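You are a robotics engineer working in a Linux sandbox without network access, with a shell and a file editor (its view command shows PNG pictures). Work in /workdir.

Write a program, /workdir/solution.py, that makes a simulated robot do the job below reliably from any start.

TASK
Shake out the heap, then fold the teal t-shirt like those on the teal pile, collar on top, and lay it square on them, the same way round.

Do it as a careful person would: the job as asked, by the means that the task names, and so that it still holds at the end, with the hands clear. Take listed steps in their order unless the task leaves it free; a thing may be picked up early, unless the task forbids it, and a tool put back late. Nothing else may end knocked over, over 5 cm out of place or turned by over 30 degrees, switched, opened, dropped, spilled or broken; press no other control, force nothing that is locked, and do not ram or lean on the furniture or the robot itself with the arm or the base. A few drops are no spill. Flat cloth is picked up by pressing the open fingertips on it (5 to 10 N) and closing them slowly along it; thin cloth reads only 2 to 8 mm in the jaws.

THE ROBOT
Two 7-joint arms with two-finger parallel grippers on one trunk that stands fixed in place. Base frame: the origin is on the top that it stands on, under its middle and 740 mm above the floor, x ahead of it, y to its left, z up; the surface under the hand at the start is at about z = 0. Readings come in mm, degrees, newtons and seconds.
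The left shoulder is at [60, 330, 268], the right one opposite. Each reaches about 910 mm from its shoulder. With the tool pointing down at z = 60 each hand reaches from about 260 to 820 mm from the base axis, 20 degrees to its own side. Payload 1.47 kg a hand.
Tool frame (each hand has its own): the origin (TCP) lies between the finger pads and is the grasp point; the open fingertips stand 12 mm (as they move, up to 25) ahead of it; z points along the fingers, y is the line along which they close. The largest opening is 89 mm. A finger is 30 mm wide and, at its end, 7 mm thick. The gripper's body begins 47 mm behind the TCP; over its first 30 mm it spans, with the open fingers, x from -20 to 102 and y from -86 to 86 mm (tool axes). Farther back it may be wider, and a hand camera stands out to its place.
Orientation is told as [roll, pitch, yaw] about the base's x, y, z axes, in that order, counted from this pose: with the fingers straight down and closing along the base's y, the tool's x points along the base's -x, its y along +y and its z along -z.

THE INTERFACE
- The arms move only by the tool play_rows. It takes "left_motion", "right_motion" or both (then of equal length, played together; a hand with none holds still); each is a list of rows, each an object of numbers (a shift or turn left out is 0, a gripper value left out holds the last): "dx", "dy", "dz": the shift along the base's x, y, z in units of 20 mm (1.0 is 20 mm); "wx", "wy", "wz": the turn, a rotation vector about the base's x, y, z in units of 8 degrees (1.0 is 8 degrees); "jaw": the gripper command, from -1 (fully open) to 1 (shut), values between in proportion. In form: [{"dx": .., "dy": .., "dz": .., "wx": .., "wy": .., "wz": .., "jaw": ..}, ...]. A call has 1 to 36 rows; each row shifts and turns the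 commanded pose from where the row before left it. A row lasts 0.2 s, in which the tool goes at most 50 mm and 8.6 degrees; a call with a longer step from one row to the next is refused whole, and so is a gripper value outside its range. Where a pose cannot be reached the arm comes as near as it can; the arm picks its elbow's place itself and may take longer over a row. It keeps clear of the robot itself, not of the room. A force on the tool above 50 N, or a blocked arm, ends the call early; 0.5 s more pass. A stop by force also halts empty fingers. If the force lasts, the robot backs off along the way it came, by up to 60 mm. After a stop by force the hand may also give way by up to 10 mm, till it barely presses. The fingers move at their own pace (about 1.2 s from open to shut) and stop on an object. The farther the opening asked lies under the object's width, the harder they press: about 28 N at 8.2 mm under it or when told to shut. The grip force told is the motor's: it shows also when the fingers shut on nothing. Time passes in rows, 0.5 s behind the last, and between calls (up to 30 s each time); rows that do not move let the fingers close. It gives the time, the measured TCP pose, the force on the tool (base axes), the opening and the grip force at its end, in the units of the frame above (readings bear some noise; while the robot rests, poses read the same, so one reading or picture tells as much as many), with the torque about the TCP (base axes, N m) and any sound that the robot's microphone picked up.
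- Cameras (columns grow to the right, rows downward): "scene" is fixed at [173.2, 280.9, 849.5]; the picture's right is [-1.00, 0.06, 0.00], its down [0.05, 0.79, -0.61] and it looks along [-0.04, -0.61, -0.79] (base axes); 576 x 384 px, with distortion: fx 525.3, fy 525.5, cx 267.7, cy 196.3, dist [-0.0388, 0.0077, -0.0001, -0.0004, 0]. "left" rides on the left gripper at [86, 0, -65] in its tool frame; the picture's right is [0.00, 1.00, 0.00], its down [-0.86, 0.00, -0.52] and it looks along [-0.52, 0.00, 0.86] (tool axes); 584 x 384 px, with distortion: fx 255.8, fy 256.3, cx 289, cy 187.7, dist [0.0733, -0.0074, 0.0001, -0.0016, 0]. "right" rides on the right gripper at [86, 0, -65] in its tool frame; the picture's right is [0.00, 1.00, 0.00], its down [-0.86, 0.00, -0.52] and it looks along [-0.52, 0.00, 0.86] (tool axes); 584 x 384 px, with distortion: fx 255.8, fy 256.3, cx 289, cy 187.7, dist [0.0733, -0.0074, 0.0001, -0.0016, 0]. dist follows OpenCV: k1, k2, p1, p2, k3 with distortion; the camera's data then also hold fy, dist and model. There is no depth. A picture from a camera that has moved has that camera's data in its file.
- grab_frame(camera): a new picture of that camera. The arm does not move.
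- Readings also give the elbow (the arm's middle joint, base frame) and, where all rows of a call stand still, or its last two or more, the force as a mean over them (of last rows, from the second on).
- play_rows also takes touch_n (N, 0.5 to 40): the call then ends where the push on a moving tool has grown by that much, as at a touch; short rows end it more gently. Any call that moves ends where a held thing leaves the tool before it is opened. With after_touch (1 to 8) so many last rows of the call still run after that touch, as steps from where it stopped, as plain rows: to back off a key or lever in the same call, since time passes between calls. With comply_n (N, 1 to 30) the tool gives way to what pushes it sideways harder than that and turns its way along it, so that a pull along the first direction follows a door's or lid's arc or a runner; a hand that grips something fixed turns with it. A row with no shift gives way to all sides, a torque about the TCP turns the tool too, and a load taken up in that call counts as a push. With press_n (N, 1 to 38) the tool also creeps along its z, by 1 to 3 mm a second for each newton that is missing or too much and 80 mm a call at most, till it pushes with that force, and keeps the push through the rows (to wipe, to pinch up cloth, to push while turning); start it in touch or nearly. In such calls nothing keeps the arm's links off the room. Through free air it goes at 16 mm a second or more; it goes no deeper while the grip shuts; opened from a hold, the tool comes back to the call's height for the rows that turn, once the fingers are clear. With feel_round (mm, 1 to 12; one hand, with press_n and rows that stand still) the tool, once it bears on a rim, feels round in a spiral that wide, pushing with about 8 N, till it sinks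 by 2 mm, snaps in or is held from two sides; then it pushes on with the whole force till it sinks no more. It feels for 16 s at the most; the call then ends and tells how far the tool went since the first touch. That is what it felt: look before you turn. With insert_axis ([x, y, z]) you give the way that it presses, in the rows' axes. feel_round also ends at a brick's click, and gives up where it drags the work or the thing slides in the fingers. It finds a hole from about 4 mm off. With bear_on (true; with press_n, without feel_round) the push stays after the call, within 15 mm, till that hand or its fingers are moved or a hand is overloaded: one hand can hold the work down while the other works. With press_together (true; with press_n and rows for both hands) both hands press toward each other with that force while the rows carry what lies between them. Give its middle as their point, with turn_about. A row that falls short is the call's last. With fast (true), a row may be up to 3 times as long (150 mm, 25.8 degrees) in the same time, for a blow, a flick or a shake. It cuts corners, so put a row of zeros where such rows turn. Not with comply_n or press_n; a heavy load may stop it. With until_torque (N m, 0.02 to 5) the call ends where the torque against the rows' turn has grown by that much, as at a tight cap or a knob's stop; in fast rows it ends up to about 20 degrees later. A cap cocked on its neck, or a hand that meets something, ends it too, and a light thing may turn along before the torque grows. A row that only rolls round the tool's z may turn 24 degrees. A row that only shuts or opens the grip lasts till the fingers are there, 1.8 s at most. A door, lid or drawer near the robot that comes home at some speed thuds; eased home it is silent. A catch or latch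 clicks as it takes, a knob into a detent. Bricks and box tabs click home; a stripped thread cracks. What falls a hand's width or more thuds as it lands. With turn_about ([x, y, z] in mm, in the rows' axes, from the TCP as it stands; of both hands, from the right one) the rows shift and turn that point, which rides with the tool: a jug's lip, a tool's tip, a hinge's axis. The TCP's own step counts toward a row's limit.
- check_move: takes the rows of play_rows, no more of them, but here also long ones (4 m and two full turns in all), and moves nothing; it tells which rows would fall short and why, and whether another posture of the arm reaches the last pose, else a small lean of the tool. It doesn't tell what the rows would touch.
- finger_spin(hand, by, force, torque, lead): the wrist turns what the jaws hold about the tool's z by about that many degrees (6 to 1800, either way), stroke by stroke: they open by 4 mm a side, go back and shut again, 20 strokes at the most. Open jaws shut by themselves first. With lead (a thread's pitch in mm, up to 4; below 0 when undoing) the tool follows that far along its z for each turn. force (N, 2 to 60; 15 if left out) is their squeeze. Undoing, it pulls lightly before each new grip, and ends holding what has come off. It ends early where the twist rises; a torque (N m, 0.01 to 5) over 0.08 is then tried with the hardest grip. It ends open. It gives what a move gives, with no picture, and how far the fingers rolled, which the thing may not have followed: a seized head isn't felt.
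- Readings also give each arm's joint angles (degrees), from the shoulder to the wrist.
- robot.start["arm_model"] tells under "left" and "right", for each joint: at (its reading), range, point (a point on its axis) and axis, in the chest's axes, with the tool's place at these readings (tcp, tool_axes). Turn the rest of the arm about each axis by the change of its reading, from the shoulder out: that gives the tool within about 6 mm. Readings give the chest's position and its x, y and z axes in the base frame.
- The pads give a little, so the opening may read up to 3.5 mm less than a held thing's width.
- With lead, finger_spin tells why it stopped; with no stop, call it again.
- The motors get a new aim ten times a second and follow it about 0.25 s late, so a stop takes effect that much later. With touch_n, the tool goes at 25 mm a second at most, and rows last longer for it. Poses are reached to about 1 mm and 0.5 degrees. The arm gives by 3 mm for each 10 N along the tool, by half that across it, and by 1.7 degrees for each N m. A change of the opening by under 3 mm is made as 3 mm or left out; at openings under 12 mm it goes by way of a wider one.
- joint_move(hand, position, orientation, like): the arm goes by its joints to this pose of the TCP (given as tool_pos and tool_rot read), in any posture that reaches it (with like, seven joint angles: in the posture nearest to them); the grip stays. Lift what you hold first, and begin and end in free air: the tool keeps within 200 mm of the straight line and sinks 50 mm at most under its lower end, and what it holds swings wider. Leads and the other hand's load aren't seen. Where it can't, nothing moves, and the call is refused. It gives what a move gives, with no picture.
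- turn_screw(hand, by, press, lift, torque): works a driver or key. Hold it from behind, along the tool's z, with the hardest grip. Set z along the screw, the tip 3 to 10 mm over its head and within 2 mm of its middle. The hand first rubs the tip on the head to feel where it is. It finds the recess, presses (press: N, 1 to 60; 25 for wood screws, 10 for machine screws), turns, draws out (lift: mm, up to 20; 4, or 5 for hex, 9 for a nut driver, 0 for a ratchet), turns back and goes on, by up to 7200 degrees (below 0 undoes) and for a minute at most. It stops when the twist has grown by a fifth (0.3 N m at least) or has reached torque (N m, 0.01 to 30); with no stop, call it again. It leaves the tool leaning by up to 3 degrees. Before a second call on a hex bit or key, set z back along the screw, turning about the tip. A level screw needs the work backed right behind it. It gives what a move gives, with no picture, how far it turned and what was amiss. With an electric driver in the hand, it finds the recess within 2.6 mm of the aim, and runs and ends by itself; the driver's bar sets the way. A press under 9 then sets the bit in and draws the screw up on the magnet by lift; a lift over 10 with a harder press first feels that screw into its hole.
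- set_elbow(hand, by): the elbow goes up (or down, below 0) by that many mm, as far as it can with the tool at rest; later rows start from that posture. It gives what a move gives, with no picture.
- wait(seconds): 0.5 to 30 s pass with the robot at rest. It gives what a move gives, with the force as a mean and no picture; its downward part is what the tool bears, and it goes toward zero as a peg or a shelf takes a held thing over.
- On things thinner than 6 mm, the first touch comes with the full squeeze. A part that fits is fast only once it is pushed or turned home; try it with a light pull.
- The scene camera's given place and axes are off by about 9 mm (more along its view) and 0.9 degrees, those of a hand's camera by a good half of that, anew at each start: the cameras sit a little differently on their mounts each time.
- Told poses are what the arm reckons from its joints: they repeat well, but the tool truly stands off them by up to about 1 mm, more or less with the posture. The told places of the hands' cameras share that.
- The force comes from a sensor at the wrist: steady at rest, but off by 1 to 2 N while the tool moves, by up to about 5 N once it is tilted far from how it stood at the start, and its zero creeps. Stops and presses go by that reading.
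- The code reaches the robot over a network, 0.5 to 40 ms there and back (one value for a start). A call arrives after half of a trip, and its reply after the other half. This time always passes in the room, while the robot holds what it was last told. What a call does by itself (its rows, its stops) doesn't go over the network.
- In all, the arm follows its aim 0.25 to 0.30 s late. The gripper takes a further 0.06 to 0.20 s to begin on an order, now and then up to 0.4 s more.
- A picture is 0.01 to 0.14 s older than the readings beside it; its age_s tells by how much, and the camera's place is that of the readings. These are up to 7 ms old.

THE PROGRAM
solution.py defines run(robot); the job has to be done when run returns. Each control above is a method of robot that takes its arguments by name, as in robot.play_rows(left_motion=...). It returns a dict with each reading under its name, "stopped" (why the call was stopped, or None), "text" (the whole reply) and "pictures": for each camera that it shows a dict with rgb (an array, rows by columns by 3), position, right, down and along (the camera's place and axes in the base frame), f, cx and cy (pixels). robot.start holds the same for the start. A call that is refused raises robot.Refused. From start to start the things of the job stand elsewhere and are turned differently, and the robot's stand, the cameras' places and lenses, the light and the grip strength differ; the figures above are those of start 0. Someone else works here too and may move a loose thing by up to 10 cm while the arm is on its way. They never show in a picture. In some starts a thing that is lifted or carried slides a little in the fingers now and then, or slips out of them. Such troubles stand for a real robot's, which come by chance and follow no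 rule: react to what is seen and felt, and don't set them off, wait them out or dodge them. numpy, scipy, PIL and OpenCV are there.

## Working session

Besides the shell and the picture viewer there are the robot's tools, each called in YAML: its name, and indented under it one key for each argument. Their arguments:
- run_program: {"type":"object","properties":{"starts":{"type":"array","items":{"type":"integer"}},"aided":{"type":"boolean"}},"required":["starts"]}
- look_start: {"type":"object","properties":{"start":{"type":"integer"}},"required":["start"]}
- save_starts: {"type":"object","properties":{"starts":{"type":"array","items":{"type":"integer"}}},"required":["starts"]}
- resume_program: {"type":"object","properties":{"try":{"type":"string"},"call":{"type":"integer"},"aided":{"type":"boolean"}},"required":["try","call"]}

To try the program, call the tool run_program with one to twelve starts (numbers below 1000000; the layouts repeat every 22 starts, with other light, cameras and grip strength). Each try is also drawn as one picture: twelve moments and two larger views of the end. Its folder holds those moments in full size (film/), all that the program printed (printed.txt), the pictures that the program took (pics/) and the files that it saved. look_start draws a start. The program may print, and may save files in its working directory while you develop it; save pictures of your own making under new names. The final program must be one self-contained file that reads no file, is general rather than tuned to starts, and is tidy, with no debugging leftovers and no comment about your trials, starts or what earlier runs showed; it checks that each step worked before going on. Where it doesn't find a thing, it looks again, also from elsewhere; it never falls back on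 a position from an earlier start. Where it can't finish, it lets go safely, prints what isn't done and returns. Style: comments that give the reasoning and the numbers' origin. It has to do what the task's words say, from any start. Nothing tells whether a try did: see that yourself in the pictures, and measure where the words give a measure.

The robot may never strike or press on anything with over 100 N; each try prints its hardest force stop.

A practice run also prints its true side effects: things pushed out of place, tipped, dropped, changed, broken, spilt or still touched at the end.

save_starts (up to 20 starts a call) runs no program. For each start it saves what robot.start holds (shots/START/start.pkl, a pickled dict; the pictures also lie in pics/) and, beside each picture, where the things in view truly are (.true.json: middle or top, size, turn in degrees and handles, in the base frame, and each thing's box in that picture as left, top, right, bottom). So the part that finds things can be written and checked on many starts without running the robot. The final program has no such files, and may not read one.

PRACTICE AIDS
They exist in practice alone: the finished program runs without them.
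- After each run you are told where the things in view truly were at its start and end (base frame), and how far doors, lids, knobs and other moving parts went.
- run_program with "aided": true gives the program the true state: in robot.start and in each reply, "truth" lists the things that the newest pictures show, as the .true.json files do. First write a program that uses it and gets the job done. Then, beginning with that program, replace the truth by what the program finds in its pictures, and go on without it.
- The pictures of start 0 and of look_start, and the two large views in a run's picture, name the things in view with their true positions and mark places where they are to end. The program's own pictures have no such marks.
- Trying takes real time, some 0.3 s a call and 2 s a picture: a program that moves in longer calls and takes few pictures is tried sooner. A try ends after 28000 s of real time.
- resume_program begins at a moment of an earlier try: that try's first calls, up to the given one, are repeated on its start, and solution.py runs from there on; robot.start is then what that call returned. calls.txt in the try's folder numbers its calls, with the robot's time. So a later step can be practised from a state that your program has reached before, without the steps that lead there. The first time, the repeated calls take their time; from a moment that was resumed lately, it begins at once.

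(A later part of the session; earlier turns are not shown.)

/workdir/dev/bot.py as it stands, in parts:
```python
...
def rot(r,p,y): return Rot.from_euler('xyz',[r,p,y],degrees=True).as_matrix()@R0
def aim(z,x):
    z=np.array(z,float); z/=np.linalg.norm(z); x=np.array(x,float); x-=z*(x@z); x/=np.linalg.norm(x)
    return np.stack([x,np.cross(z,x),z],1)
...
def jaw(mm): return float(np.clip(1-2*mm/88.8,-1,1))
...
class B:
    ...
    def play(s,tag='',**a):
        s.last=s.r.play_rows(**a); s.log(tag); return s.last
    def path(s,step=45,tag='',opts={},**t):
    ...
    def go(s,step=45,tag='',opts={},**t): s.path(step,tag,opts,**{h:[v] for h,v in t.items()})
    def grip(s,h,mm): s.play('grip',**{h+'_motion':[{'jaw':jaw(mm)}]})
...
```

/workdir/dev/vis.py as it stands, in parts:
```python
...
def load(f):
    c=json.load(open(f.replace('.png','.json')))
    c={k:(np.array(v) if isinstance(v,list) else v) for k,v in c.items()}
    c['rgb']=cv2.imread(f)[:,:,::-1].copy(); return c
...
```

View /workdir/pics/a.png

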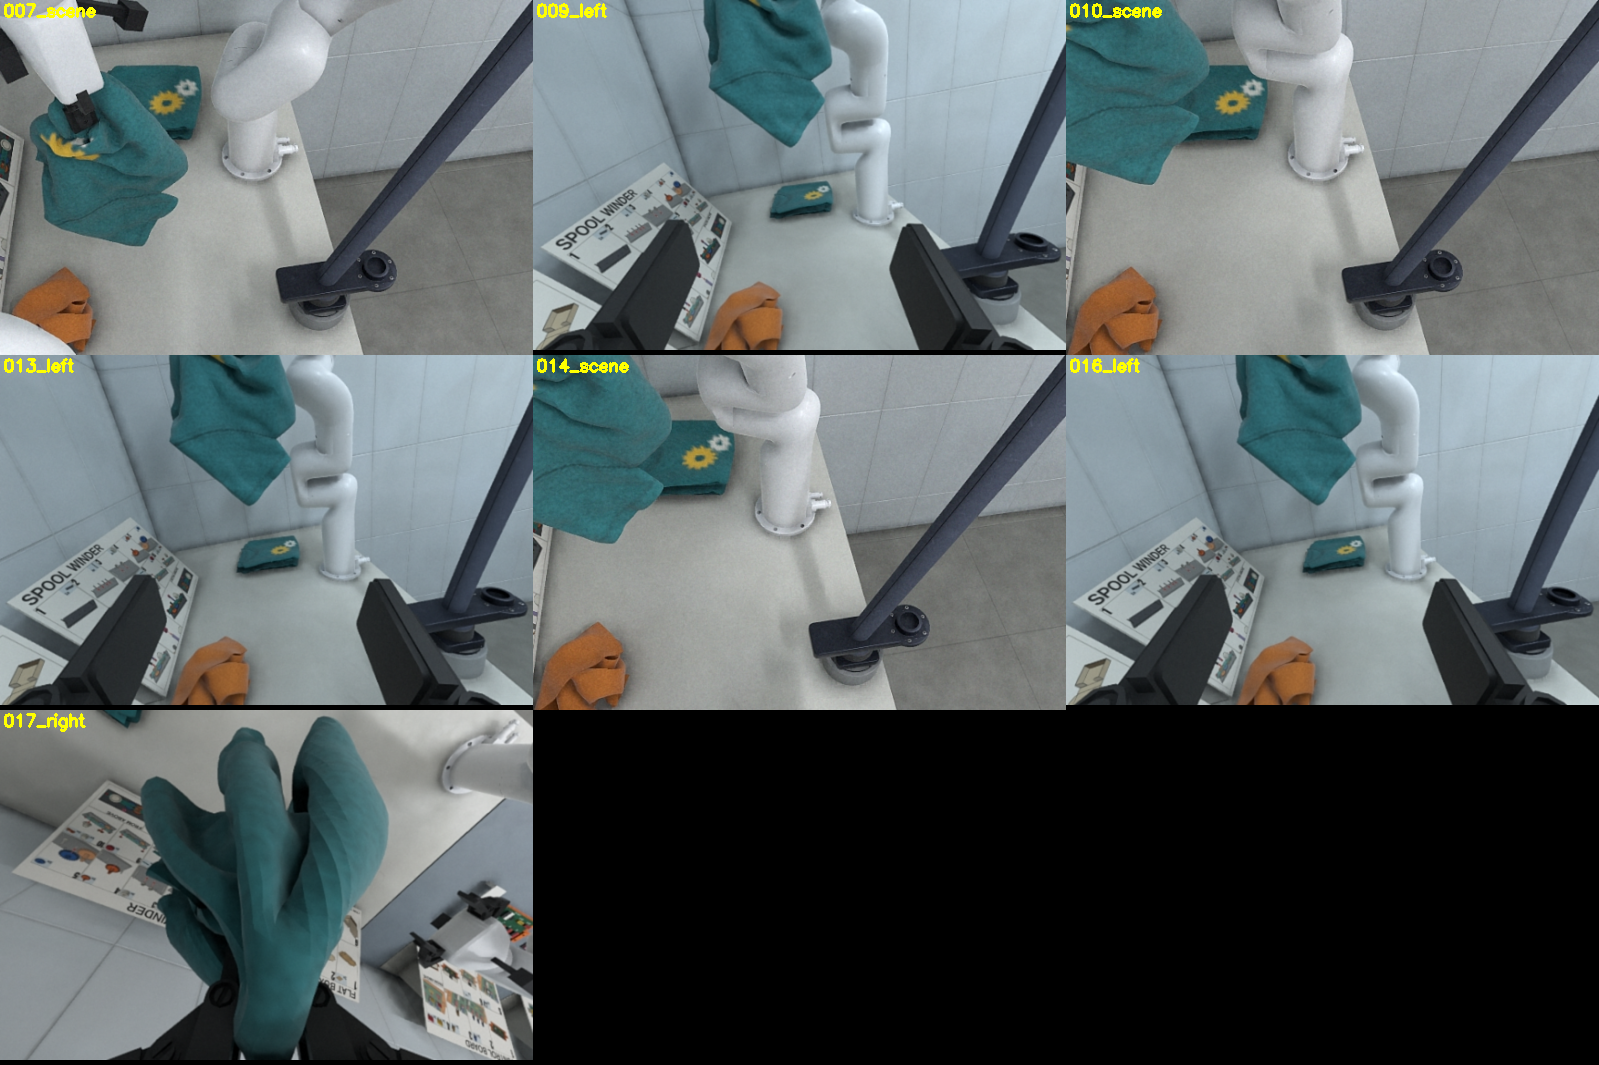

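```bash
cd /workdir; cat runs/005*/calls.txt; python3 -c "
import mujoco; print(mujoco.__version__)"; lscpu | head -20
cat > dev/kin.py <<'EOF'
import numpy as np, pickle
from scipy.spatial.transform import Rotation as Rot
D=pickle.load(open('/workdir/shots/0/start.pkl','rb'))
class Arm:
    def __init__(s,h):
        m=D['arm_model'][h]; s.at=np.array(m['at']); s.ax=np.array(m['axis']); s.ax/=np.linalg.norm(s.ax,axis=1)[:,None]
        s.pt=np.array(m['point'])+[0,0,268]; s.tcp=np.array(m['tcp'])+[0,0,268]; s.R=np.array(m['tool_axes']).T; s.rng=np.array(m['range'])
    def fk(s,q):
        R=np.eye(3);t=np.zeros(3);A=[];P=[]
        for a,p,d in zip(s.ax,s.pt,np.radians(np.array(q)-s.at)):
            A.append(R@a);P.append(R@p+t)
            r=Rot.from_rotvec(a*d).as_matrix(); t=t+R@(p-r@p); R=R@r
        return R@s.tcp+t,R@s.R,np.array(A),np.array(P)
    def ik(s,p,R,q,n=60):
        q=np.array(q,float);mid=s.rng.mean(1);half=(s.rng[:,1]-s.rng[:,0])/2
        for i in range(n):
            t,Rt,A,P=s.fk(q)
            e=np.r_[p-t,200*Rot.from_matrix(R@Rt.T).as_rotvec()]
            J=np.r_[np.cross(A,t-P).T,200*A.T]
            Ji=J.T@np.linalg.inv(J@J.T+100*np.eye(6))
            u=(q-mid)/half; g=-u**5*.1-np.array([0,0,.02,0,.02,0,0])*u
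            dq=Ji@e+(np.eye(7)-Ji@J)@g
            dq*=min(1,.2/np.abs(dq).max())
            q=np.clip(q+np.degrees(dq),s.rng[:,0],s.rng[:,1])
        return q,np.linalg.norm(e[:3]),np.degrees(np.linalg.norm(e[3:])/200)
if __name__=='__main__':
    from bot import *
    a=Arm('right'); print(a.fk([-113.5, -25.2, 81.2, 20.6, 58.6, 150.2, 171.7])[:2])
    print(a.fk([0]*7))
EOF
cd dev; python3 kin.py
```

```text
1 3.3 s play_rows
2 5.2 s play_rows
3 8.6 s play_rows
4 10.7 s play_rows
5 10.7 s grab_frame
6 14.3 s play_rows
7 14.4 s grab_frame
8 14.4 s grab_frame
9 23.8 s play_rows
10 23.8 s grab_frame
11 23.8 s grab_frame
12 26.4 s wait
13 26.4 s grab_frame
14 26.4 s grab_frame
3.10.0
(array([ 325.90027577, -103.63433756,  608.04553224]), array([[-8.65914582e-01, -5.00182054e-01,  3.82172461e-03],
       [-5.00176884e-01,  8.65922604e-01,  2.11795227e-03],
       [-4.36705598e-03, -7.91960171e-05, -9.99991264e-01]]))
(array([ -40.74970702, -330.04698007, 1150.39074109]), array([[-1.00000201e+00, -3.94902420e-05,  1.90065792e-04],
       [ 3.86351843e-05, -1.00000200e+00, -2.40728346e-04],
       [ 1.88455330e-04, -2.39101138e-04,  1.00000076e+00]]), array([[ 0.00000000e+00,  0.00000000e+00,  1.00000000e+00],
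       [ 1.24151115e-04,  9.99999992e-01,  0.00000000e+00],
       [ 5.25805591e-05, -4.38975565e-05,  9.99999998e-01],
       [ 1.26234666e-04,  9.99999987e-01,  9.82930061e-05],
       [ 1.01414606e-04, -1.53364030e-04,  9.99999983e-01],
       [ 1.05401234e-04,  9.99999977e-01,  1.87220540e-04],
       [ 1.90065638e-04, -2.40728151e-04,  9.99999953e-01]]), array([[  60.        , -330.        ,  268.        ],
       [  60.        , -330.        ,  268.        ],
       [  60.0505174 , -329.96234661,  561.02217669],
       [ 112.53459894, -329.93667398,  561.045109  ],
       [  35.1175085 , -330.02936957,  903.57101389],
       [  35.1175085 , -330.02936957,  903.57101389],
       [ -40.81293747, -330.04580021, 1000.59068769]]))bash: lscpu: command not found
```

```bash
cd /workdir; cat > solution.py <<'EOF'
import sys; sys.path.insert(0,'/workdir/dev')
from bot import *
def run(robot):
    b=B(robot)
    b.go(left=([300,200,300],rot(0,0,90)),right=([330,-300,300],rot(0,0,-90)))
    b.go(left=([280,190,40],None))
    for g in (88.8,70,55,40,25,12,0):
        b.grip('left',g)
        b.play('touch %s'%g,left_motion=[{'dz':-.25}]*8,touch_n=3)
        b.play('press',left_motion=[{}]*4,press_n=6)
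        b.go(left=([280,190,36],None))
    b.play('open',left_motion=[{'jaw':jaw(50)}]*3)
    b.go(left=([280,190,26],None))
    b.play('press+close',left_motion=[{}]*3+[{'jaw':jaw(g)} for g in (40,30,20,10,0,0)],press_n=6)
    b.go(left=([280,190,200],None,88))
    for p,R in [([250,100,700],aim([0,-1,-1],[0,-1,1])),([250,-50,750],aim([0,-1,-.5],[0,-1,1])),([250,-150,750],aim([0,-1,-.2],[0,-1,1])),([250,0,850],aim([0,-1,0],[0,-1,1])),([250,0,700],aim([0,-1,-.5],[0,-1,1]))]:
        b.go(left=(p,R)); 
    b.play('shake',left_motion=[{'dz':-4},{},{'dz':4},{}]*2,fast=True)
    b.play('shake2',left_motion=[{'dz':-4},{'dz':4}]*3,fast=True)
    b.play('shake3',left_motion=[{'dx':4},{'dx':-4}]*3,fast=True)
    b.play('shake4',left_motion=[{'dz':-2},{'dz':2}]*3)
    b.play('fast',left_motion=[{'dz':-5,'dy':2}]*3,fast=True)
    b.play('fast',left_motion=[{'dz':3.5}]*4,fast=True)
    b.play('slow',left_motion=[{'dz':-2.4}]*6)
EOF
```

```text
(no output)
```

run_program:
  starts: [9]

```text
start 9: the program ran to its end; ended at 70 s after 46 calls; force stops 0; side effects: none; picture: runs/006_start9/film.png
truly, at the start (base frame, mm): teal t-shirt middle [210.0, -127.0, 36.0], its own corners (two of the hem, then the upper outer ends) [[137.0, -123.0, 3.0], [222.0, -106.0, 20.0], [226.0, -228.0, 1.0], [156.0, -50.0, 1.0]], the middle of its top edge [303.0, -175.0, 3.0], 17% lying open; towel middle [437.0, -28.0, 27.0], its own corners [[377.0, -28.0, 1.0], [439.0, -98.0, 19.0], [374.0, -50.0, 50.0], [443.0, 95.0, 1.0]], 22% lying open; folded teal t-shirt middle [266.0, -506.0, 31.0], turned -98.0 degrees; box leaflet middle [635.0, 207.0, 133.0], turned -90.0 degrees; winder leaflet middle [635.0, -243.0, 133.0], turned -90.0 degrees; folded teal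 t-shirt middle [275.0, -510.0, 10.0], turned -100.0 degrees
truly, at the end (base frame, mm): teal t-shirt middle [210.0, -127.0, 36.0], its own corners (two of the hem, then the upper outer ends) [[137.0, -123.0, 3.0], [222.0, -106.0, 20.0], [226.0, -228.0, 1.0], [156.0, -50.0, 1.0]], the middle of its top edge [303.0, -175.0, 3.0], 17% lying open; folded teal t-shirt middle [266.0, -506.0, 31.0], turned -98.0 degrees; folded teal t-shirt middle [275.0, -510.0, 10.0], turned -100.0 degrees; winder leaflet middle [635.0, -243.0, 133.0], turned -90.0 degrees; towel middle [437.0, -28.0, 27.0], its own corners [[377.0, -28.0, 1.0], [439.0, -98.0, 19.0], [374.0, -50.0, 50.0], [443.0, 95.0, 1.0]], 22% lying open
 0.0 [-132.5, -108.9, 21.4, 126.6, 52.2, 154.1, 175.2]
[35|53.5]  
     l [250.6, -0.4, 849.7] [-10.4, 89.8, 79.6] F [0.1, -0.6, -0.4] gap 88.3 0.0 [39.4, -27.8, -2.8, 84.8, 66.6, 60.5, -51.2]
     r [332.2, -309.9, 301.6] [-0.1, 0.0, -85.7] F [0.2, 0.0, 0.4] gap 88.8 0.1 [-132.5, -108.9, 21.4, 126.6, 52.2, 154.2, 175.3]
[36|55.6]  
     l [249.5, -0.8, 700.0] [0.1, 63.6, 90.3] F [-0.2, 0.1, 0.0] gap 88.3 0.1 [35.4, -32.6, -0.6, 96.0, 49.2, 75.1, -49.4]
     r [332.2, -309.9, 301.6] [-0.1, 0.0, -85.7] F [-0.2, 0.0, 0.3] gap 88.8 0.1 [-132.5, -108.9, 21.4, 126.6, 52.2, 154.2, 175.3]
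[37|57.8] shake 
     l [249.9, -0.1, 699.7] [0.1, 63.6, 90.3] F [-0.3, 0.1, -0.2] gap 88.3 0.0 [34.7, -32.7, -0.4, 96.1, 49.5, 75.3, -49.6]
     r [332.2, -309.9, 301.6] [-0.1, 0.0, -85.7] F [0.4, 0.1, 0.1] gap 88.8 0.0 [-132.5, -108.9, 21.4, 126.6, 52.2, 154.2, 175.3]
[38|59.5] shake2 
     l [249.9, -0.4, 700.4] [0.3, 63.5, 90.4] F [-0.2, 0.1, 0.2] gap 88.3 0.0 [34.1, -32.4, -0.2, 95.6, 49.9, 75.8, -49.7]
     r [332.2, -309.8, 301.7] [-0.1, 0.0, -85.7] F [-0.1, -0.1, 0.1] gap 88.8 0.1 [-132.5, -108.9, 21.4, 126.6, 52.2, 154.2, 175.3]
[40|62.0] shake3 
     l [250.5, -0.9, 699.6] [0.4, 63.6, 90.4] F [-0.3, 0.1, -0.2] gap 88.3 0.0 [35.1, -32.5, -0.6, 96.0, 49.5, 75.3, -49.6]
     r [332.2, -309.9, 301.6] [-0.1, 0.0, -85.7] F [0.3, 0.0, 0.1] gap 88.8 0.0 [-132.5, -108.9, 21.4, 126.6, 52.2, 154.1, 175.3]
[41|63.8] shake4 
     l [250.1, -0.3, 698.7] [0.4, 63.5, 90.4] F [-0.4, -0.1, -0.2] gap 88.3 0.0 [35.5, -32.6, -0.8, 96.2, 49.2, 75.1, -49.5]
     r [332.2, -309.9, 301.7] [-0.1, 0.0, -85.7] F [0.1, -0.1, 0.0] gap 88.8 0.0 [-132.5, -108.9, 21.4, 126.6, 52.2, 154.1, 175.3]
[42|65.7] fast 
     l [251.0, 119.6, 400.4] [0.4, 63.6, 90.4] F [-0.1, 0.0, -0.1] gap 88.3 0.0 [28.7, -65.8, -15.5, 156.6, 48.1, 69.2, -80.9]
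     r [332.2, -310.0, 301.6] [-0.1, 0.0, -85.7] F [0.2, 0.0, 0.1] gap 88.8 0.0 [-132.5, -108.9, 21.4, 126.6, 52.2, 154.1, 175.3]
[43|67.8] fast 
     l [250.4, 119.9, 679.6] [0.4, 63.6, 90.4] F [-0.1, -0.1, -0.2] gap 88.3 0.1 [36.9, -43.0, -14.5, 102.4, 45.8, 86.7, -54.8]
     r [332.2, -310.0, 301.6] [-0.1, 0.0, -85.7] F [0.1, -0.1, 0.1] gap 88.8 0.0 [-132.5, -108.9, 21.4, 126.6, 52.2, 154.1, 175.3]
[44|69.7] slow 
     l [249.9, 120.2, 391.6] [0.3, 63.7, 90.4] F [-0.1, 0.0, -0.1] gap 88.3 0.1 [28.6, -66.5, -16.0, 158.2, 48.0, 68.6, -81.6]
     r [332.2, -309.9, 301.6] [-0.1, 0.0, -85.7] F [0.1, 0.1, 0.1] gap 88.8 0.1 [-132.5, -108.9, 21.4, 126.6, 52.2, 154.1, 175.3]
```

```bash
cd /workdir; grep -v '^     r' $(ls -d runs/* | tail -1)/printed.txt | cut -c1-200
```

```text
[3|3.1]  
     l [300.0, 199.7, 299.0] [-0.3, -0.1, 90.1] F [0.2, 0.0, 0.0] gap 88.8 0.0 [17.4, -41.9, 8.1, 140.3, 5.2, 81.1, -67.3]
     ["right hand out of reach, approached as far as the arm can: row 12 (row 12: the arm would meet the robot's body; short by 11.0 mm and 4.0 degrees)"]
[4|4.9]  
     l [279.1, 190.0, 41.1] [0.1, 0.0, 90.1] F [0.0, 0.0, 0.1] gap 88.8 0.1 [20.8, -16.8, 14.6, 170.9, 9.7, 25.9, -63.9]
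[5|5.6] grip 
     l [279.6, 189.8, 40.4] [-0.1, 0.1, 90.0] F [0.0, -0.2, 0.0] gap 88.8 0.0 [20.8, -16.7, 14.6, 171.0, 9.8, 25.4, -64.0]
[6|7.7] touch 88.8 STOP stopped in row 8 (left hand): the force on the tool changed by as much as was asked; the commanded pose now lies on the row's line, as far along as the tool got
     l [279.8, 190.1, 12.1] [0.0, 0.0, 90.0] F [-0.2, 0.7, 1.5] gap 88.8 0.2 [19.2, -7.9, 15.5, 171.1, 7.5, 16.6, -62.6]
     ["stopped in row 8 (left hand): the force on the tool changed by as much as was asked; the commanded pose now lies on the row's line, as far along as the tool got"]
[7|9.1] press 
     l [279.8, 190.0, 12.0] [0.0, 0.0, 90.0] F [-1.9, 1.4, 6.8] gap 89.1 0.4 [19.2, -7.8, 15.5, 171.1, 7.5, 16.6, -62.6]
[8|9.8]  
     l [280.1, 190.0, 34.6] [-0.2, 0.1, 90.0] F [-0.1, -0.1, 0.0] gap 88.8 0.1 [20.6, -14.9, 14.6, 171.1, 9.5, 23.4, -63.9]
[8|10.9] grip 
     l [280.2, 189.9, 34.6] [-0.2, 0.1, 90.0] F [0.1, 0.1, 0.0] gap 69.9 0.1 [20.6, -14.8, 14.6, 171.1, 9.4, 23.4, -63.8]
[9|12.5] touch 70 STOP stopped in row 5 (left hand): the force on the tool changed by as much as was asked; the commanded pose now lies on the row's line, as far along as the tool got
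     l [280.1, 190.2, 18.7] [-0.1, 0.1, 90.0] F [-0.2, 0.8, 2.3] gap 69.9 0.4 [19.7, -9.9, 15.2, 171.1, 8.2, 18.6, -63.1]
     ["stopped in row 5 (left hand): the force on the tool changed by as much as was asked; the commanded pose now lies on the row's line, as far along as the tool got"]
[10|13.8] press 
     l [280.3, 190.1, 18.6] [0.0, 0.1, 90.0] F [-1.3, 1.4, 6.7] gap 70.5 1.8 [19.7, -9.8, 15.1, 171.0, 8.2, 18.6, -63.2]
[11|14.6]  
     l [279.9, 190.3, 34.1] [0.0, 0.1, 89.9] F [0.1, 0.1, -0.1] gap 69.9 0.0 [20.7, -14.8, 14.5, 171.0, 9.3, 23.5, -63.9]
[11|15.8] grip 
     l [280.1, 190.3, 34.2] [0.0, 0.1, 90.0] F [-0.1, 0.1, -0.1] gap 54.8 0.0 [20.6, -14.8, 14.5, 171.0, 9.3, 23.5, -63.9]
[12|17.2] touch 55 STOP stopped in row 4 (left hand): the force on the tool changed by as much as was asked; the commanded pose now lies on the row's line, as far along as the tool got
     l [280.1, 189.8, 22.0] [0.0, 0.0, 89.9] F [0.4, 0.3, 0.9] gap 54.8 0.0 [20.0, -10.9, 15.0, 171.0, 8.4, 19.7, -63.3]
     ["stopped in row 4 (left hand): the force on the tool changed by as much as was asked; the commanded pose now lies on the row's line, as far along as the tool got"]
[13|18.5] press 
     l [280.1, 189.8, 21.9] [0.0, 0.0, 89.9] F [-0.1, 1.8, 6.0] gap 55.1 0.6 [20.0, -10.9, 15.0, 171.1, 8.4, 19.6, -63.2]
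[13|19.2]  
     l [279.8, 190.4, 34.6] [-0.1, 0.1, 89.9] F [0.1, -0.1, -0.1] gap 54.8 0.1 [20.8, -15.0, 14.4, 171.1, 9.3, 23.6, -63.8]
[14|20.4] grip 
     l [279.9, 190.4, 34.7] [-0.1, 0.1, 89.9] F [0.2, -0.1, -0.1] gap 40.0 0.0 [20.8, -15.0, 14.4, 171.1, 9.3, 23.6, -63.8]
[15|21.8] touch 40 STOP stopped in row 4 (left hand): the force on the tool changed by as much as was asked; the commanded pose now lies on the row's line, as far along as the tool got
     l [280.2, 190.1, 24.1] [-0.1, 0.1, 89.9] F [0.3, 0.2, 0.9] gap 40.0 0.1 [20.3, -11.7, 14.8, 171.1, 8.6, 20.3, -63.4]
     ["stopped in row 4 (left hand): the force on the tool changed by as much as was asked; the commanded pose now lies on the row's line, as far along as the tool got"]
[16|23.1] press 
     l [280.3, 190.1, 24.0] [0.0, 0.0, 89.9] F [0.3, 1.6, 5.8] gap 40.0 0.2 [20.3, -11.6, 14.7, 171.1, 8.5, 20.3, -63.4]
[16|23.9]  
     l [279.2, 190.6, 34.0] [-0.1, 0.1, 89.9] F [-0.1, 0.1, -0.2] gap 40.0 0.0 [20.9, -14.9, 14.3, 171.3, 9.2, 23.4, -63.8]
[17|25.0] grip 
     l [279.5, 190.7, 34.8] [-0.1, 0.1, 89.9] F [0.1, 0.1, 0.0] gap 24.8 0.0 [20.9, -15.1, 14.3, 171.2, 9.2, 23.6, -63.8]
[18|26.3] touch 25 STOP stopped in row 4 (left hand): the force on the tool changed by as much as was asked; the commanded pose now lies on the row's line, as far along as the tool got
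     l [279.5, 190.5, 25.3] [0.0, 0.0, 89.9] F [0.3, 0.7, 1.1] gap 24.8 0.1 [20.4, -12.1, 14.6, 171.2, 8.6, 20.7, -63.4]
     ["stopped in row 4 (left hand): the force on the tool changed by as much as was asked; the commanded pose now lies on the row's line, as far along as the tool got"]
[19|27.7] press 
     l [279.7, 190.5, 25.2] [0.0, 0.0, 89.9] F [-1.2, 1.4, 6.5] gap 25.1 0.0 [20.4, -12.0, 14.6, 171.2, 8.6, 20.6, -63.4]
[19|28.4]  
     l [279.0, 189.6, 34.2] [-0.2, 0.1, 89.9] F [0.1, 0.1, -0.2] gap 24.8 0.1 [21.1, -14.9, 14.4, 171.2, 9.2, 23.4, -63.6]
[20|29.6] grip 
     l [279.0, 189.7, 34.1] [-0.1, 0.1, 89.9] F [0.1, 0.0, 0.0] gap 11.9 0.2 [21.1, -14.9, 14.4, 171.2, 9.2, 23.4, -63.6]
[21|30.8] touch 12 STOP stopped in row 4 (left hand): the force on the tool changed by as much as was asked; the commanded pose now lies on the row's line, as far along as the tool got
     l [279.0, 189.6, 25.1] [-0.1, 0.0, 89.9] F [-0.2, 0.1, 0.6] gap 11.9 0.4 [20.6, -12.1, 14.6, 171.2, 8.6, 20.6, -63.2]
     ["stopped in row 4 (left hand): the force on the tool changed by as much as was asked; the commanded pose now lies on the row's line, as far along as the tool got"]
[21|32.2] press 
     l [279.3, 189.5, 25.1] [-0.1, 0.0, 89.9] F [-1.0, 0.7, 3.8] gap 11.9 0.5 [20.6, -12.0, 14.6, 171.2, 8.6, 20.6, -63.2]
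[22|32.9]  
     l [280.0, 189.6, 34.3] [-0.2, 0.1, 89.9] F [0.1, 0.1, -0.2] gap 11.9 0.1 [21.0, -14.8, 14.2, 171.1, 9.0, 23.3, -63.6]
[22|33.9] grip 
     l [279.9, 189.6, 35.1] [-0.2, 0.1, 89.9] F [0.0, 0.1, -0.1] gap 0.0 22.6 [21.1, -15.1, 14.2, 171.1, 9.1, 23.6, -63.6]
[24|35.3] touch 0 STOP stopped in row 4 (left hand): the force on the tool changed by as much as was asked; the commanded pose now lies on the row's line, as far along as the tool got
     l [280.4, 189.6, 24.2] [-0.1, 0.1, 89.9] F [0.1, 0.2, 1.1] gap 0.0 22.7 [20.5, -11.6, 14.5, 171.1, 8.3, 20.2, -63.1]
     ["stopped in row 4 (left hand): the force on the tool changed by as much as was asked; the commanded pose now lies on the row's line, as far along as the tool got"]
[24|36.6] press 
     l [280.5, 189.6, 24.2] [-0.1, 0.0, 89.9] F [-1.9, 1.1, 6.8] gap 0.0 22.7 [20.5, -11.6, 14.5, 171.0, 8.2, 20.2, -63.1]
[25|37.4]  
     l [279.7, 190.6, 34.6] [-0.2, 0.1, 89.9] F [-0.2, -0.3, 0.0] gap 0.0 22.7 [21.1, -15.1, 14.0, 171.2, 9.0, 23.4, -63.7]
[26|39.3] open 
     l [279.6, 190.4, 34.5] [-0.2, 0.1, 89.9] F [-0.1, -0.1, 0.1] gap 50.0 0.1 [21.1, -15.0, 14.0, 171.2, 9.0, 23.4, -63.7]
[27|40.1]  
     l [279.7, 190.5, 26.0] [-0.1, 0.1, 89.9] F [0.0, 0.0, 0.3] gap 50.0 0.1 [20.7, -12.3, 14.3, 171.2, 8.5, 20.8, -63.3]
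[29|44.2] press+close 
     l [280.2, 189.8, 24.3] [0.0, 0.0, 90.0] F [-1.6, 1.0, 7.3] gap 0.0 22.6 [20.6, -11.6, 14.4, 171.0, 8.2, 20.5, -63.0]
[30|45.6]  
     l [279.4, 190.4, 197.0] [-0.1, 0.3, 90.0] F [0.3, -0.1, 0.0] gap 85.6 0.2 [22.3, -43.2, 9.1, 157.8, 7.1, 65.0, -64.1]
[32|48.5]  
     l [250.9, 99.9, 701.5] [0.1, 44.5, 90.0] F [-0.6, -0.3, 0.0] gap 88.3 0.1 [32.9, -24.5, -9.2, 72.5, 37.9, 106.6, -46.7]
[33|50.6]  
     l [250.1, -49.8, 750.2] [-0.3, 63.4, 89.6] F [-0.1, 0.0, 0.0] gap 88.3 0.1 [34.4, -20.8, 4.9, 78.2, 47.0, 75.8, -41.9]
[34|51.9]  
     l [250.1, -149.6, 749.5] [0.7, 78.9, 90.9] F [-0.1, 0.0, 0.0] gap 88.3 0.1 [38.3, -17.8, 14.4, 87.9, 57.2, 46.9, -49.7]
[35|53.5]  
     l [250.6, -0.4, 849.7] [-10.4, 89.8, 79.6] F [0.1, -0.6, -0.4] gap 88.3 0.0 [39.4, -27.8, -2.8, 84.8, 66.6, 60.5, -51.2]
[36|55.6]  
     l [249.5, -0.8, 700.0] [0.1, 63.6, 90.3] F [-0.2, 0.1, 0.0] gap 88.3 0.1 [35.4, -32.6, -0.6, 96.0, 49.2, 75.1, -49.4]
[37|57.8] shake 
     l [249.9, -0.1, 699.7] [0.1, 63.6, 90.3] F [-0.3, 0.1, -0.2] gap 88.3 0.0 [34.7, -32.7, -0.4, 96.1, 49.5, 75.3, -49.6]
[38|59.5] shake2 
     l [249.9, -0.4, 700.4] [0.3, 63.5, 90.4] F [-0.2, 0.1, 0.2] gap 88.3 0.0 [34.1, -32.4, -0.2, 95.6, 49.9, 75.8, -49.7]
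[40|62.0] shake3 
     l [250.5, -0.9, 699.6] [0.4, 63.6, 90.4] F [-0.3, 0.1, -0.2] gap 88.3 0.0 [35.1, -32.5, -0.6, 96.0, 49.5, 75.3, -49.6]
[41|63.8] shake4 
     l [250.1, -0.3, 698.7] [0.4, 63.5, 90.4] F [-0.4, -0.1, -0.2] gap 88.3 0.0 [35.5, -32.6, -0.8, 96.2, 49.2, 75.1, -49.5]
[42|65.7] fast 
     l [251.0, 119.6, 400.4] [0.4, 63.6, 90.4] F [-0.1, 0.0, -0.1] gap 88.3 0.0 [28.7, -65.8, -15.5, 156.6, 48.1, 69.2, -80.9]
[43|67.8] fast 
     l [250.4, 119.9, 679.6] [0.4, 63.6, 90.4] F [-0.1, -0.1, -0.2] gap 88.3 0.1 [36.9, -43.0, -14.5, 102.4, 45.8, 86.7, -54.8]
[44|69.7] slow 
     l [249.9, 120.2, 391.6] [0.3, 63.7, 90.4] F [-0.1, 0.0, -0.1] gap 88.3 0.1 [28.6, -66.5, -16.0, 158.2, 48.0, 68.6, -81.6]
```

run_program:
  starts: [6,9,5]
  aided: true

```text
start 6: the program ran to its end; ended at 56 s after 34 calls; force stops 0; side effects: fair tee is still touched; picture: runs/007_start6/film.png
truly, at the start (base frame, mm): teal t-shirt middle [120.0, -152.0, 35.0], its own corners (two of the hem, then the upper outer ends) [[144.0, -213.0, 1.0], [97.0, -162.0, 1.0], [130.0, -45.0, 1.0], [159.0, -128.0, 1.0]], the middle of its top edge [141.0, -137.0, 77.0], 17% lying open; towel middle [337.0, -29.0, 27.0], its own corners [[277.0, -28.0, 1.0], [339.0, -98.0, 19.0], [274.0, -50.0, 50.0], [343.0, 95.0, 1.0]], 22% lying open; winder leaflet middle [535.0, -243.0, 133.0], turned -90.0 degrees; folded teal t-shirt middle [90.0, -571.0, 31.0], turned -80.0 degrees; box leaflet middle [535.0, 207.0, 133.0], turned -90.0 degrees; folded teal t-shirt middle [101.0, -559.0, 10.0], turned -83.0 degrees
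truly, at the end (base frame, mm): teal t-shirt middle [254.0, 24.0, 456.0], its own corners (two of the hem, then the upper outer ends) [[275.0, -121.0, 326.0], [259.0, -272.0, 495.0], [239.0, 2.0, 289.0], [248.0, 235.0, 399.0]], the middle of its top edge [236.0, 224.0, 465.0], 14% lying open
[0.1, 0.3, 90.1] F [-2.4, 0.1, 10.3] gap 29.2 3.4 [19.9, -7.4, 28.0, 165.1, 10.2, 21.5, -51.7]
     r [228.2, -260.0, 274.6] [0.4, 40.3, -89.7] F [0.1, 0.4, -0.7] gap 5.2 26.2 [6.1, -69.5, -24.0, 161.6, 17.9, 87.9, -93.5]
[276|52.4] both 
     l [259.2, 221.6, 516.9] [-0.3, 49.3, 89.9] F [-2.3, 1.2, 0.6] gap 4.8 26.5 [26.3, -53.5, -21.5, 122.3, 31.1, 96.3, -71.5]
     r [261.6, -220.1, 519.1] [-0.3, 49.7, -90.2] F [0.3, 0.8, -0.3] gap 5.2 25.7 [19.3, -50.4, -19.4, 121.1, 35.1, 99.6, -75.5]
  truth {'name': 'teal t-shirt', 'centre': [256.0, 28.0, 423.0], 'corners': [[231.0, 195.0, 500.0], [260.0, -231.0, 510.0], [260.0, -231.0, 510.0], [260.0, 227.0, 506.0]], 'top_z': 538.0, 'own_corners': [[273.0, -121.0, 295.0], [260.0, -219.0, 496.0], [220.0, 32.0, 247.0], [245.0, 206.0, 406.0]], 'lies_open': 0.21, 'neck': [241.0, 181.0, 471.0]}
[295|55.5] stretch STOP stopped in row 13 (left hand): the force on the tool changed by as much as was asked; the commanded pose now lies on the row's line, as far along as the tool got
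     l [258.3, 273.4, 515.7] [-0.4, 49.6, 89.9] F [-2.2, -2.0, 0.7] gap 4.8 25.6 [26.9, -53.8, -28.3, 119.0, 27.0, 101.7, -74.4]
     r [260.6, -273.4, 518.5] [-0.3, 49.8, -90.2] F [0.0, 3.2, -0.4] gap 5.2 26.1 [20.3, -49.9, -26.8, 117.5, 30.8, 105.0, -78.8]
     ["stopped in row 13 (left hand): the force on the tool changed by as much as was asked; the commanded pose now lies on the row's line, as far along as the tool got"]
  truth {'name': 'teal t-shirt', 'centre': [254.0, 24.0, 456.0], 'corners': [[259.0, 277.0, 506.0], [259.0, -284.0, 510.0], [259.0, -284.0, 510.0], [259.0, 277.0, 506.0]], 'top_z': 543.0, 'own_corners': [[276.0, -121.0, 326.0], [259.0, -272.0, 495.0], [239.0, 1.0, 290.0], [249.0, 235.0, 399.0]], 'lies_open': 0.14, 'neck': [237.0, 224.0, 465.0]}
  truth {'name': 'teal t-shirt', 'centre': [254.0, 24.0, 456.0], 'corners': [[259.0, 277.0, 506.0], [259.0, -284.0, 510.0], [259.0, -284.0, 510.0], [259.0, 277.0, 506.0]], 'top_z': 543.0, 'own_corners': [[275.0, -121.0, 326.0], [259.0, -272.0, 495.0], [239.0, 2.0, 290.0], [248.0, 235.0, 399.0]], 'lies_open': 0.14, 'neck': [236.0, 224.0, 465.0]}
  truth {'name': 'teal t-shirt', 'centre': [254.0, 24.0, 456.0], 'corners': [[259.0, 277.0, 506.0], [259.0, -284.0, 510.0], [259.0, -284.0, 510.0], [259.0, 277.0, 506.0]], 'top_z': 543.0, 'own_corners': [[275.0, -121.0, 326.0], [259.0, -272.0, 495.0], [239.0, 2.0, 289.0], [248.0, 235.0, 399.0]], 'lies_open': 0.14, 'neck': [236.0, 224.0, 465.0]}

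start 9: the program ran to its end; ended at 60 s after 34 calls; force stops 0; side effects: fair tee is still touched; picture: runs/007_start9/film.png
truly, at the start (base frame, mm): teal t-shirt middle [210.0, -127.0, 36.0], its own corners (two of the hem, then the upper outer ends) [[137.0, -123.0, 3.0], [222.0, -106.0, 20.0], [226.0, -228.0, 1.0], [156.0, -50.0, 1.0]], the middle of its top edge [303.0, -175.0, 3.0], 17% lying open; towel middle [437.0, -28.0, 27.0], its own corners [[377.0, -28.0, 1.0], [439.0, -98.0, 19.0], [374.0, -50.0, 50.0], [443.0, 95.0, 1.0]], 22% lying open; folded teal t-shirt middle [266.0, -506.0, 31.0], turned -98.0 degrees; box leaflet middle [635.0, 207.0, 133.0], turned -90.0 degrees; winder leaflet middle [635.0, -243.0, 133.0], turned -90.0 degrees; folded teal t-shirt middle [275.0, -510.0, 10.0], turned -100.0 degrees
truly, at the end (base frame, mm): teal t-shirt middle [253.0, 35.0, 487.0], its own corners (two of the hem, then the upper outer ends) [[245.0, 5.0, 303.0], [261.0, 214.0, 429.0], [257.0, 224.0, 493.0], [260.0, -225.0, 502.0]], the middle of its top edge [231.0, -13.0, 404.0], 15% lying open
0.3, 0.4, 90.0] F [1.6, -0.8, 11.8] gap 7.3 21.7 [-69.0, -31.5, 107.1, 142.5, -127.9, -39.4, 86.2]
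     r [229.3, -260.1, 191.9] [0.2, 39.8, -89.8] F [0.2, 0.7, 0.7] gap 5.1 27.7 [1.5, -67.3, -27.6, 173.3, 14.3, 78.3, -102.3]
[309|57.8] both 
     l [259.2, 221.3, 516.1] [0.5, 49.6, 90.2] F [-0.1, -1.5, -0.5] gap 6.8 23.0 [34.3, -24.2, -32.1, 101.1, -143.0, -94.8, 98.9]
     r [261.6, -220.3, 519.6] [0.1, 50.1, -89.6] F [0.6, 1.7, 0.9] gap 5.1 27.6 [17.9, -50.0, -19.1, 121.1, 36.0, 100.2, -76.7]
  truth {'name': 'teal t-shirt', 'centre': [254.0, 37.0, 483.0], 'corners': [[263.0, -231.0, 513.0], [263.0, -231.0, 513.0], [259.0, 240.0, 503.0], [257.0, 242.0, 512.0]], 'top_z': 551.0, 'own_corners': [[261.0, 22.0, 285.0], [266.0, 189.0, 434.0], [258.0, 205.0, 494.0], [261.0, -206.0, 503.0]], 'lies_open': 0.16, 'neck': [229.0, -10.0, 396.0]}
[322|59.6] stretch STOP stopped in row 6 (left hand): the force on the tool changed by as much as was asked; the commanded pose now lies on the row's line, as far along as the tool got
     l [258.8, 240.0, 515.4] [0.4, 49.6, 90.1] F [-0.2, -3.8, -0.5] gap 6.5 22.2 [42.8, -26.8, -38.6, 100.1, -147.0, -94.4, 101.0]
     r [260.5, -238.7, 518.9] [0.2, 50.1, -89.5] F [0.3, 4.5, 0.8] gap 5.1 27.7 [18.0, -50.0, -21.6, 120.1, 34.4, 102.2, -78.0]
     ["stopped in row 6 (left hand): the force on the tool changed by as much as was asked; the commanded pose now lies on the row's line, as far along as the tool got"]
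  truth {'name': 'teal t-shirt', 'centre': [253.0, 35.0, 488.0], 'corners': [[257.0, 257.0, 516.0], [262.0, -250.0, 512.0], [262.0, -250.0, 512.0], [258.0, 258.0, 506.0]], 'top_z': 551.0, 'own_corners': [[247.0, 8.0, 304.0], [262.0, 214.0, 430.0], [257.0, 224.0, 493.0], [260.0, -225.0, 502.0]], 'lies_open': 0.16, 'neck': [230.0, -13.0, 405.0]}
  truth {'name': 'teal t-shirt', 'centre': [253.0, 35.0, 488.0], 'corners': [[257.0, 257.0, 516.0], [262.0, -250.0, 512.0], [262.0, -250.0, 512.0], [258.0, 258.0, 506.0]], 'top_z': 551.0, 'own_corners': [[245.0, 6.0, 303.0], [262.0, 214.0, 429.0], [257.0, 224.0, 493.0], [260.0, -225.0, 502.0]], 'lies_open': 0.15, 'neck': [229.0, -13.0, 405.0]}
  truth {'name': 'teal t-shirt', 'centre': [253.0, 35.0, 487.0], 'corners': [[257.0, 257.0, 516.0], [262.0, -250.0, 512.0], [262.0, -250.0, 512.0], [258.0, 258.0, 506.0]], 'top_z': 551.0, 'own_corners': [[245.0, 5.0, 303.0], [261.0, 214.0, 429.0], [257.0, 224.0, 493.0], [260.0, -225.0, 502.0]], 'lies_open': 0.15, 'neck': [230.0, -13.0, 405.0]}

start 5: the program ran to its end; ended at 51 s after 34 calls; force stops 0; side effects: fair tee is still touched; picture: runs/007_start5/film.png
truly, at the start (base frame, mm): teal t-shirt middle [192.0, -15.0, 35.0], its own corners (two of the hem, then the upper outer ends) [[167.0, 45.0, 1.0], [215.0, -6.0, 1.0], [182.0, -123.0, 1.0], [153.0, -39.0, 1.0]], the middle of its top edge [171.0, -31.0, 77.0], 17% lying open; towel middle [437.0, 72.0, 27.0], its own corners [[377.0, 72.0, 1.0], [439.0, 2.0, 19.0], [374.0, 50.0, 50.0], [443.0, 195.0, 1.0]], 22% lying open; winder leaflet middle [635.0, -143.0, 133.0], turned -90.0 degrees; folded teal t-shirt middle [280.0, -420.0, 31.0], turned -66.0 degrees; folded teal t-shirt middle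 [288.0, -411.0, 10.0], turned -68.0 degrees; box leaflet middle [635.0, 307.0, 133.0], turned -90.0 degrees
truly, at the end (base frame, mm): teal t-shirt middle [264.0, 324.0, 339.0], its own corners (two of the hem, then the upper outer ends) [[294.0, 291.0, 117.0], [199.0, 309.0, 291.0], [226.0, 337.0, 477.0], [286.0, 344.0, 127.0]], the middle of its top edge [205.0, 310.0, 343.0], 9% lying open
 of base, trunk or arm so far: 55 N', 'stops so far: 2']
[192|41.9] close 
     l [85.4, 33.2, 61.2] [0.1, -0.2, 90.0] F [-0.1, 0.0, -0.1] gap 12.5 0.0 [41.0, -18.9, 49.3, 162.1, 26.5, 33.6, -23.9]
     r [229.7, -259.5, 319.6] [-0.2, 39.9, -90.2] F [-0.7, -1.1, -0.4] gap 0.0 20.4 [3.3, -65.5, -19.1, 153.7, 22.5, 93.6, -93.4]
     ['hardest press of base, trunk or arm so far: 55 N', 'stops so far: 2']
[210|44.8] both 
     l [259.5, 220.5, 519.4] [-0.1, 49.9, 90.1] F [-0.1, -0.2, -0.3] gap 7.2 15.4 [46.4, -61.2, -26.4, 123.6, 19.8, 88.6, -58.3]
     r [259.6, -219.6, 519.5] [0.0, 49.5, -90.3] F [-0.8, -1.2, -0.6] gap 0.0 20.6 [13.0, -49.3, -17.0, 120.8, 37.7, 102.2, -78.2]
     ['hardest press of base, trunk or arm so far: 55 N', 'stops so far: 2']
  truth {'name': 'teal t-shirt', 'centre': [268.0, 177.0, 338.0], 'corners': [[184.0, 142.0, 392.0], [271.0, 105.0, 195.0], [361.0, 164.0, 174.0], [275.0, 241.0, 206.0]], 'top_z': 537.0, 'own_corners': [[303.0, 149.0, 117.0], [200.0, 166.0, 290.0], [227.0, 187.0, 476.0], [299.0, 200.0, 128.0]], 'lies_open': 0.08, 'neck': [206.0, 165.0, 342.0]}
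[246|51.4] stretch 
     l [259.4, 370.8, 519.9] [-0.3, 50.0, 90.0] F [-0.1, 0.2, -0.3] gap 7.2 15.9 [48.1, -64.2, -41.0, 108.5, 10.2, 107.4, -64.8]
     r [259.0, -369.8, 519.2] [0.1, 49.6, -90.3] F [-0.5, -1.0, -0.3] gap 0.0 20.0 [18.0, -42.7, -39.1, 106.4, 26.3, 117.0, -89.8]
     ['hardest press of base, trunk or arm so far: 55 N', 'stops so far: 2']
  truth {'name': 'teal t-shirt', 'centre': [264.0, 324.0, 339.0], 'corners': [[183.0, 288.0, 394.0], [267.0, 248.0, 197.0], [352.0, 314.0, 173.0], [252.0, 387.0, 223.0]], 'top_z': 538.0, 'own_corners': [[294.0, 291.0, 117.0], [199.0, 310.0, 291.0], [226.0, 337.0, 477.0], [286.0, 344.0, 128.0]], 'lies_open': 0.09, 'neck': [205.0, 310.0, 343.0]}
  truth {'name': 'teal t-shirt', 'centre': [264.0, 324.0, 339.0], 'corners': [[183.0, 288.0, 394.0], [267.0, 249.0, 197.0], [352.0, 314.0, 173.0], [252.0, 387.0, 223.0]], 'top_z': 538.0, 'own_corners': [[294.0, 291.0, 117.0], [199.0, 309.0, 291.0], [226.0, 337.0, 477.0], [286.0, 344.0, 127.0]], 'lies_open': 0.09, 'neck': [205.0, 310.0, 343.0]}
  truth {'name': 'teal t-shirt', 'centre': [264.0, 324.0, 339.0], 'corners': [[183.0, 288.0, 394.0], [267.0, 248.0, 197.0], [352.0, 314.0, 173.0], [252.0, 386.0, 223.0]], 'top_z': 538.0, 'own_corners': [[294.0, 291.0, 117.0], [199.0, 309.0, 291.0], [226.0, 337.0, 477.0], [286.0, 344.0, 127.0]], 'lies_open': 0.09, 'neck': [205.0, 310.0, 343.0]}
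```

```bash
cd /workdir; tail -5 /tmp/load.txt; for d in $(ls -d runs/* | tail -3); do echo $d; grep  '^\[' $d/printed.txt | cut -c1-60 | tr '\n' ' '; done
```

```text
0.00 0.01 0.00 1/133 1402
0.00 0.01 0.00 1/133 1404
0.00 0.01 0.00 1/129 1415
0.00 0.01 0.00 1/129 1417
0.00 0.01 0.00 1/129 1428
runs/007_start5
[1|2.5] jm  [3|5.2] jm  [6|7.8] approach  [11|8.9] down  [16|10.2] close  [33|12.8] lift STOP stopped in row 11 (right hand): the arm  [48|15.2] shake  [57|16.3] lay STOP stopped in row 3 (right hand): the arm wa [78|19.3] approach  [84|20.5] down  [92|21.8] close  [110|24.7] hand over  [114|25.6] wait  [133|29.6] lift  [143|31.8] shake  [167|36.6] lay  [181|39.6] approach  [185|40.6] down  [192|41.9] close  [210|44.8] both  [246|51.4] stretch  runs/007_start6
[4|5.9] jm  [6|8.3] jm  [11|10.9] approach  [18|12.1] down  [29|13.8] close  [65|19.1] lift  [80|21.2] shake  [119|25.9] lay  [137|28.6] approach  [146|29.7] down  [160|31.4] close  [171|32.8] hand over  [181|34.5] wait  [201|38.2] lift  [213|40.3] shake  [234|44.7] lay  [245|47.1] approach  [249|48.2] down  [256|49.5] close  [276|52.4] both  [295|55.5] stretch STOP stopped in row 13 (left hand): the f runs/007_start9
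[3|5.9] jm  [5|8.6] jm  [11|12.0] approach  [20|13.9] down  [27|15.2] close  [62|19.5] lift  [74|21.7] shake  [125|29.2] lay  [145|32.0] approach  [152|33.1] down  [166|35.0] close  [178|36.6] hand over  [183|37.5] wait  [205|41.3] lift  [217|43.4] shake  [245|48.5] lay  [263|51.8] approach  [271|53.0] down  [287|54.9] close  [309|57.8] both  [322|59.6] stretch STOP stopped in row 6 (left hand): the fo 
```

```bash
cd /workdir; python3 dev/vis.py 007_start6 1 99 4; cp pics/a.png pics/b.png;  python3 dev/vis.py 007_start9 1 99 4; grep -v '^  truth' runs/007_start5/printed.txt | cut -c1-250 | sed -n 1,32p; grep -h -E '^(low|tip)' runs/007*/printed.txt
```

```text
13
13
[1|2.5] jm 
     l [370.2, 127.4, 335.6] [0.0, 0.0, 0.0] F [-0.1, 0.0, 0.0] gap 88.7 0.0 [61.0, -23.0, -22.4, 120.0, -8.7, 81.6, -138.4]
     r [329.9, -380.2, 419.7] [-0.5, 59.9, -90.5] F [-0.8, -1.5, -0.6] gap 88.7 0.0 [-3.9, -21.5, -36.1, 117.3, 37.8, 114.9, -118.2]
[3|5.2] jm 
     l [249.9, -39.9, 379.7] [0.0, 30.9, 89.9] F [-0.3, 0.1, 0.0] gap 88.7 0.1 [54.2, -32.1, 0.4, 131.7, 21.3, 56.3, -43.6]
     r [329.9, -379.9, 419.6] [-0.6, 59.9, -90.4] F [-0.8, -1.7, -0.7] gap 88.7 0.1 [-3.8, -21.5, -36.1, 117.3, 37.8, 114.9, -118.2]
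tip [ 219.38790489 -134.17360466] [211.4093671  -15.39626401]
[6|7.8] approach 
     l [217.0, -109.1, 36.1] [0.0, 0.0, 93.8] F [0.1, -0.3, 0.3] gap 60.0 0.0 [53.8, 18.9, 16.2, 129.2, -9.5, 33.0, -9.0]
     r [329.9, -379.9, 419.7] [-0.6, 59.9, -90.4] F [-0.8, -1.7, -0.6] gap 88.7 0.1 [-3.8, -21.5, -36.1, 117.3, 37.8, 114.9, -118.2]
[11|8.9] down 
     l [218.4, -109.6, 24.8] [0.1, 0.1, 93.7] F [-0.2, 0.6, 2.8] gap 60.3 1.3 [54.0, 20.6, 15.7, 129.1, -10.3, 31.3, -8.7]
     r [329.9, -379.9, 419.7] [-0.5, 59.9, -90.4] F [-0.7, -1.7, -0.7] gap 88.7 0.1 [-3.8, -21.5, -36.1, 117.3, 37.8, 114.9, -118.2]
[16|10.2] close 
     l [218.0, -110.9, 28.6] [-0.1, 0.3, 93.8] F [-1.2, 0.0, 5.8] gap 7.2 10.9 [54.1, 20.2, 15.8, 129.1, -10.3, 31.5, -8.4]
     r [329.9, -379.9, 419.7] [-0.6, 59.9, -90.4] F [-0.6, -1.7, -0.7] gap 88.7 0.1 [-3.8, -21.5, -36.1, 117.3, 37.8, 114.9, -118.2]
[33|12.8] lift STOP stopped in row 11 (right hand): the arm was blocked; the commanded pose is now the measured one
     l [244.1, -101.0, 389.5] [-0.4, 21.8, 90.3] F [-0.8, 0.6, 4.8] gap 6.7 10.6 [49.0, -17.5, 11.5, 114.6, 15.1, 63.8, -33.5]
     r [329.8, -382.6, 426.4] [0.1, 67.3, -89.8] F [-1.2, -1.9, -0.4] gap 88.7 0.0 [-3.2, -18.4, -40.3, 117.3, 42.6, 119.1, -120.5]
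     ['the right wrist leant on something, up to 28 N', 'stops so far: 1', 'stopped in row 11 (right hand): the arm was blocked; the commanded pose is now the measured one']
[48|15.2] shake 
     l [243.3, -100.0, 381.7] [0.1, 20.8, 90.3] F [-0.1, 0.2, -0.4] gap 6.7 10.6 [47.8, -17.2, 12.6, 115.1, 15.3, 64.0, -33.8]
     r [329.8, -382.8, 426.2] [0.1, 67.3, -89.8] F [-1.1, -1.7, -0.7] gap 88.7 0.0 [-3.2, -18.4, -40.3, 117.3, 42.6, 119.1, -120.5]
     ['stops so far: 1']
low [ 263.7970682   -60.         -115.88221474]
[57|16.3] lay STOP stopped in row 3 (right hand): the arm was blocked (forearm on something outside); the commanded pose is now the measured one
     l [239.0, -107.9, 447.0] [0.0, 26.8, 90.5] F [0.4, 0.0, 2.9] gap 6.7 9.9 [47.6, -18.5, 11.9, 108.2, 18.2, 67.1, -33.6]
     r [329.2, -382.1, 426.9] [1.6, 67.7, -87.7] F [-0.5, -1.8, -0.9] gap 88.7 0.1 [-3.0, -18.1, -40.6, 117.1, 42.7, 119.6, -121.4]
     ['the right forearm leant on something, up to 55 N', 'hardest press of base, trunk or arm so far: 55 N', 'stops so far: 2', 'stopped in row 3 (right hand): the arm was blocked (forearm on something outside); the commanded pose is now the measure
tip [ 282.92361617 -149.66881825] [ 0.39687416 -0.91787303]
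[78|19.3] approach 
     l [238.5, -107.1, 443.0] [0.2, 26.2, 90.6] F [-0.4, 0.1, -0.3] gap 6.7 10.2 [47.5, -18.3, 11.9, 108.4, 18.0, 67.3, -33.5]
tip [ 219.38790489 -134.17360466] [211.4093671  -15.39626401]
low [ 263.7970682   -60.         -115.88221474]
tip [ 282.92361617 -149.66881825] [ 0.39687416 -0.91787303]
low [332.73224925  60.         240.42125066]
tip [82.81668445 55.52301476] [-0.15890572  0.98729376]
tip [ 203.28141422 -107.38574196] [ 110.49210756 -170.74353087]
low [199.19433172 -60.         396.40099357]
tip [ 188.83406059 -116.86061067] [-0.34826574 -0.93739585]
low [254.34779207  60.         286.1578519 ]
tip [271.35015046 143.77672188] [0.35378966 0.93532501]
tip [ 234.8039395 -242.489385 ] [ 205.05353446 -128.02742621]
low [191.48848409 -60.         590.44060272]
tip [ 176.53845581 -119.31544894] [-0.36389574 -0.93143969]
low [193.16173567  60.         368.29807227]
tip [230.78512379 127.43900905] [0.06991782 0.99755275]
```

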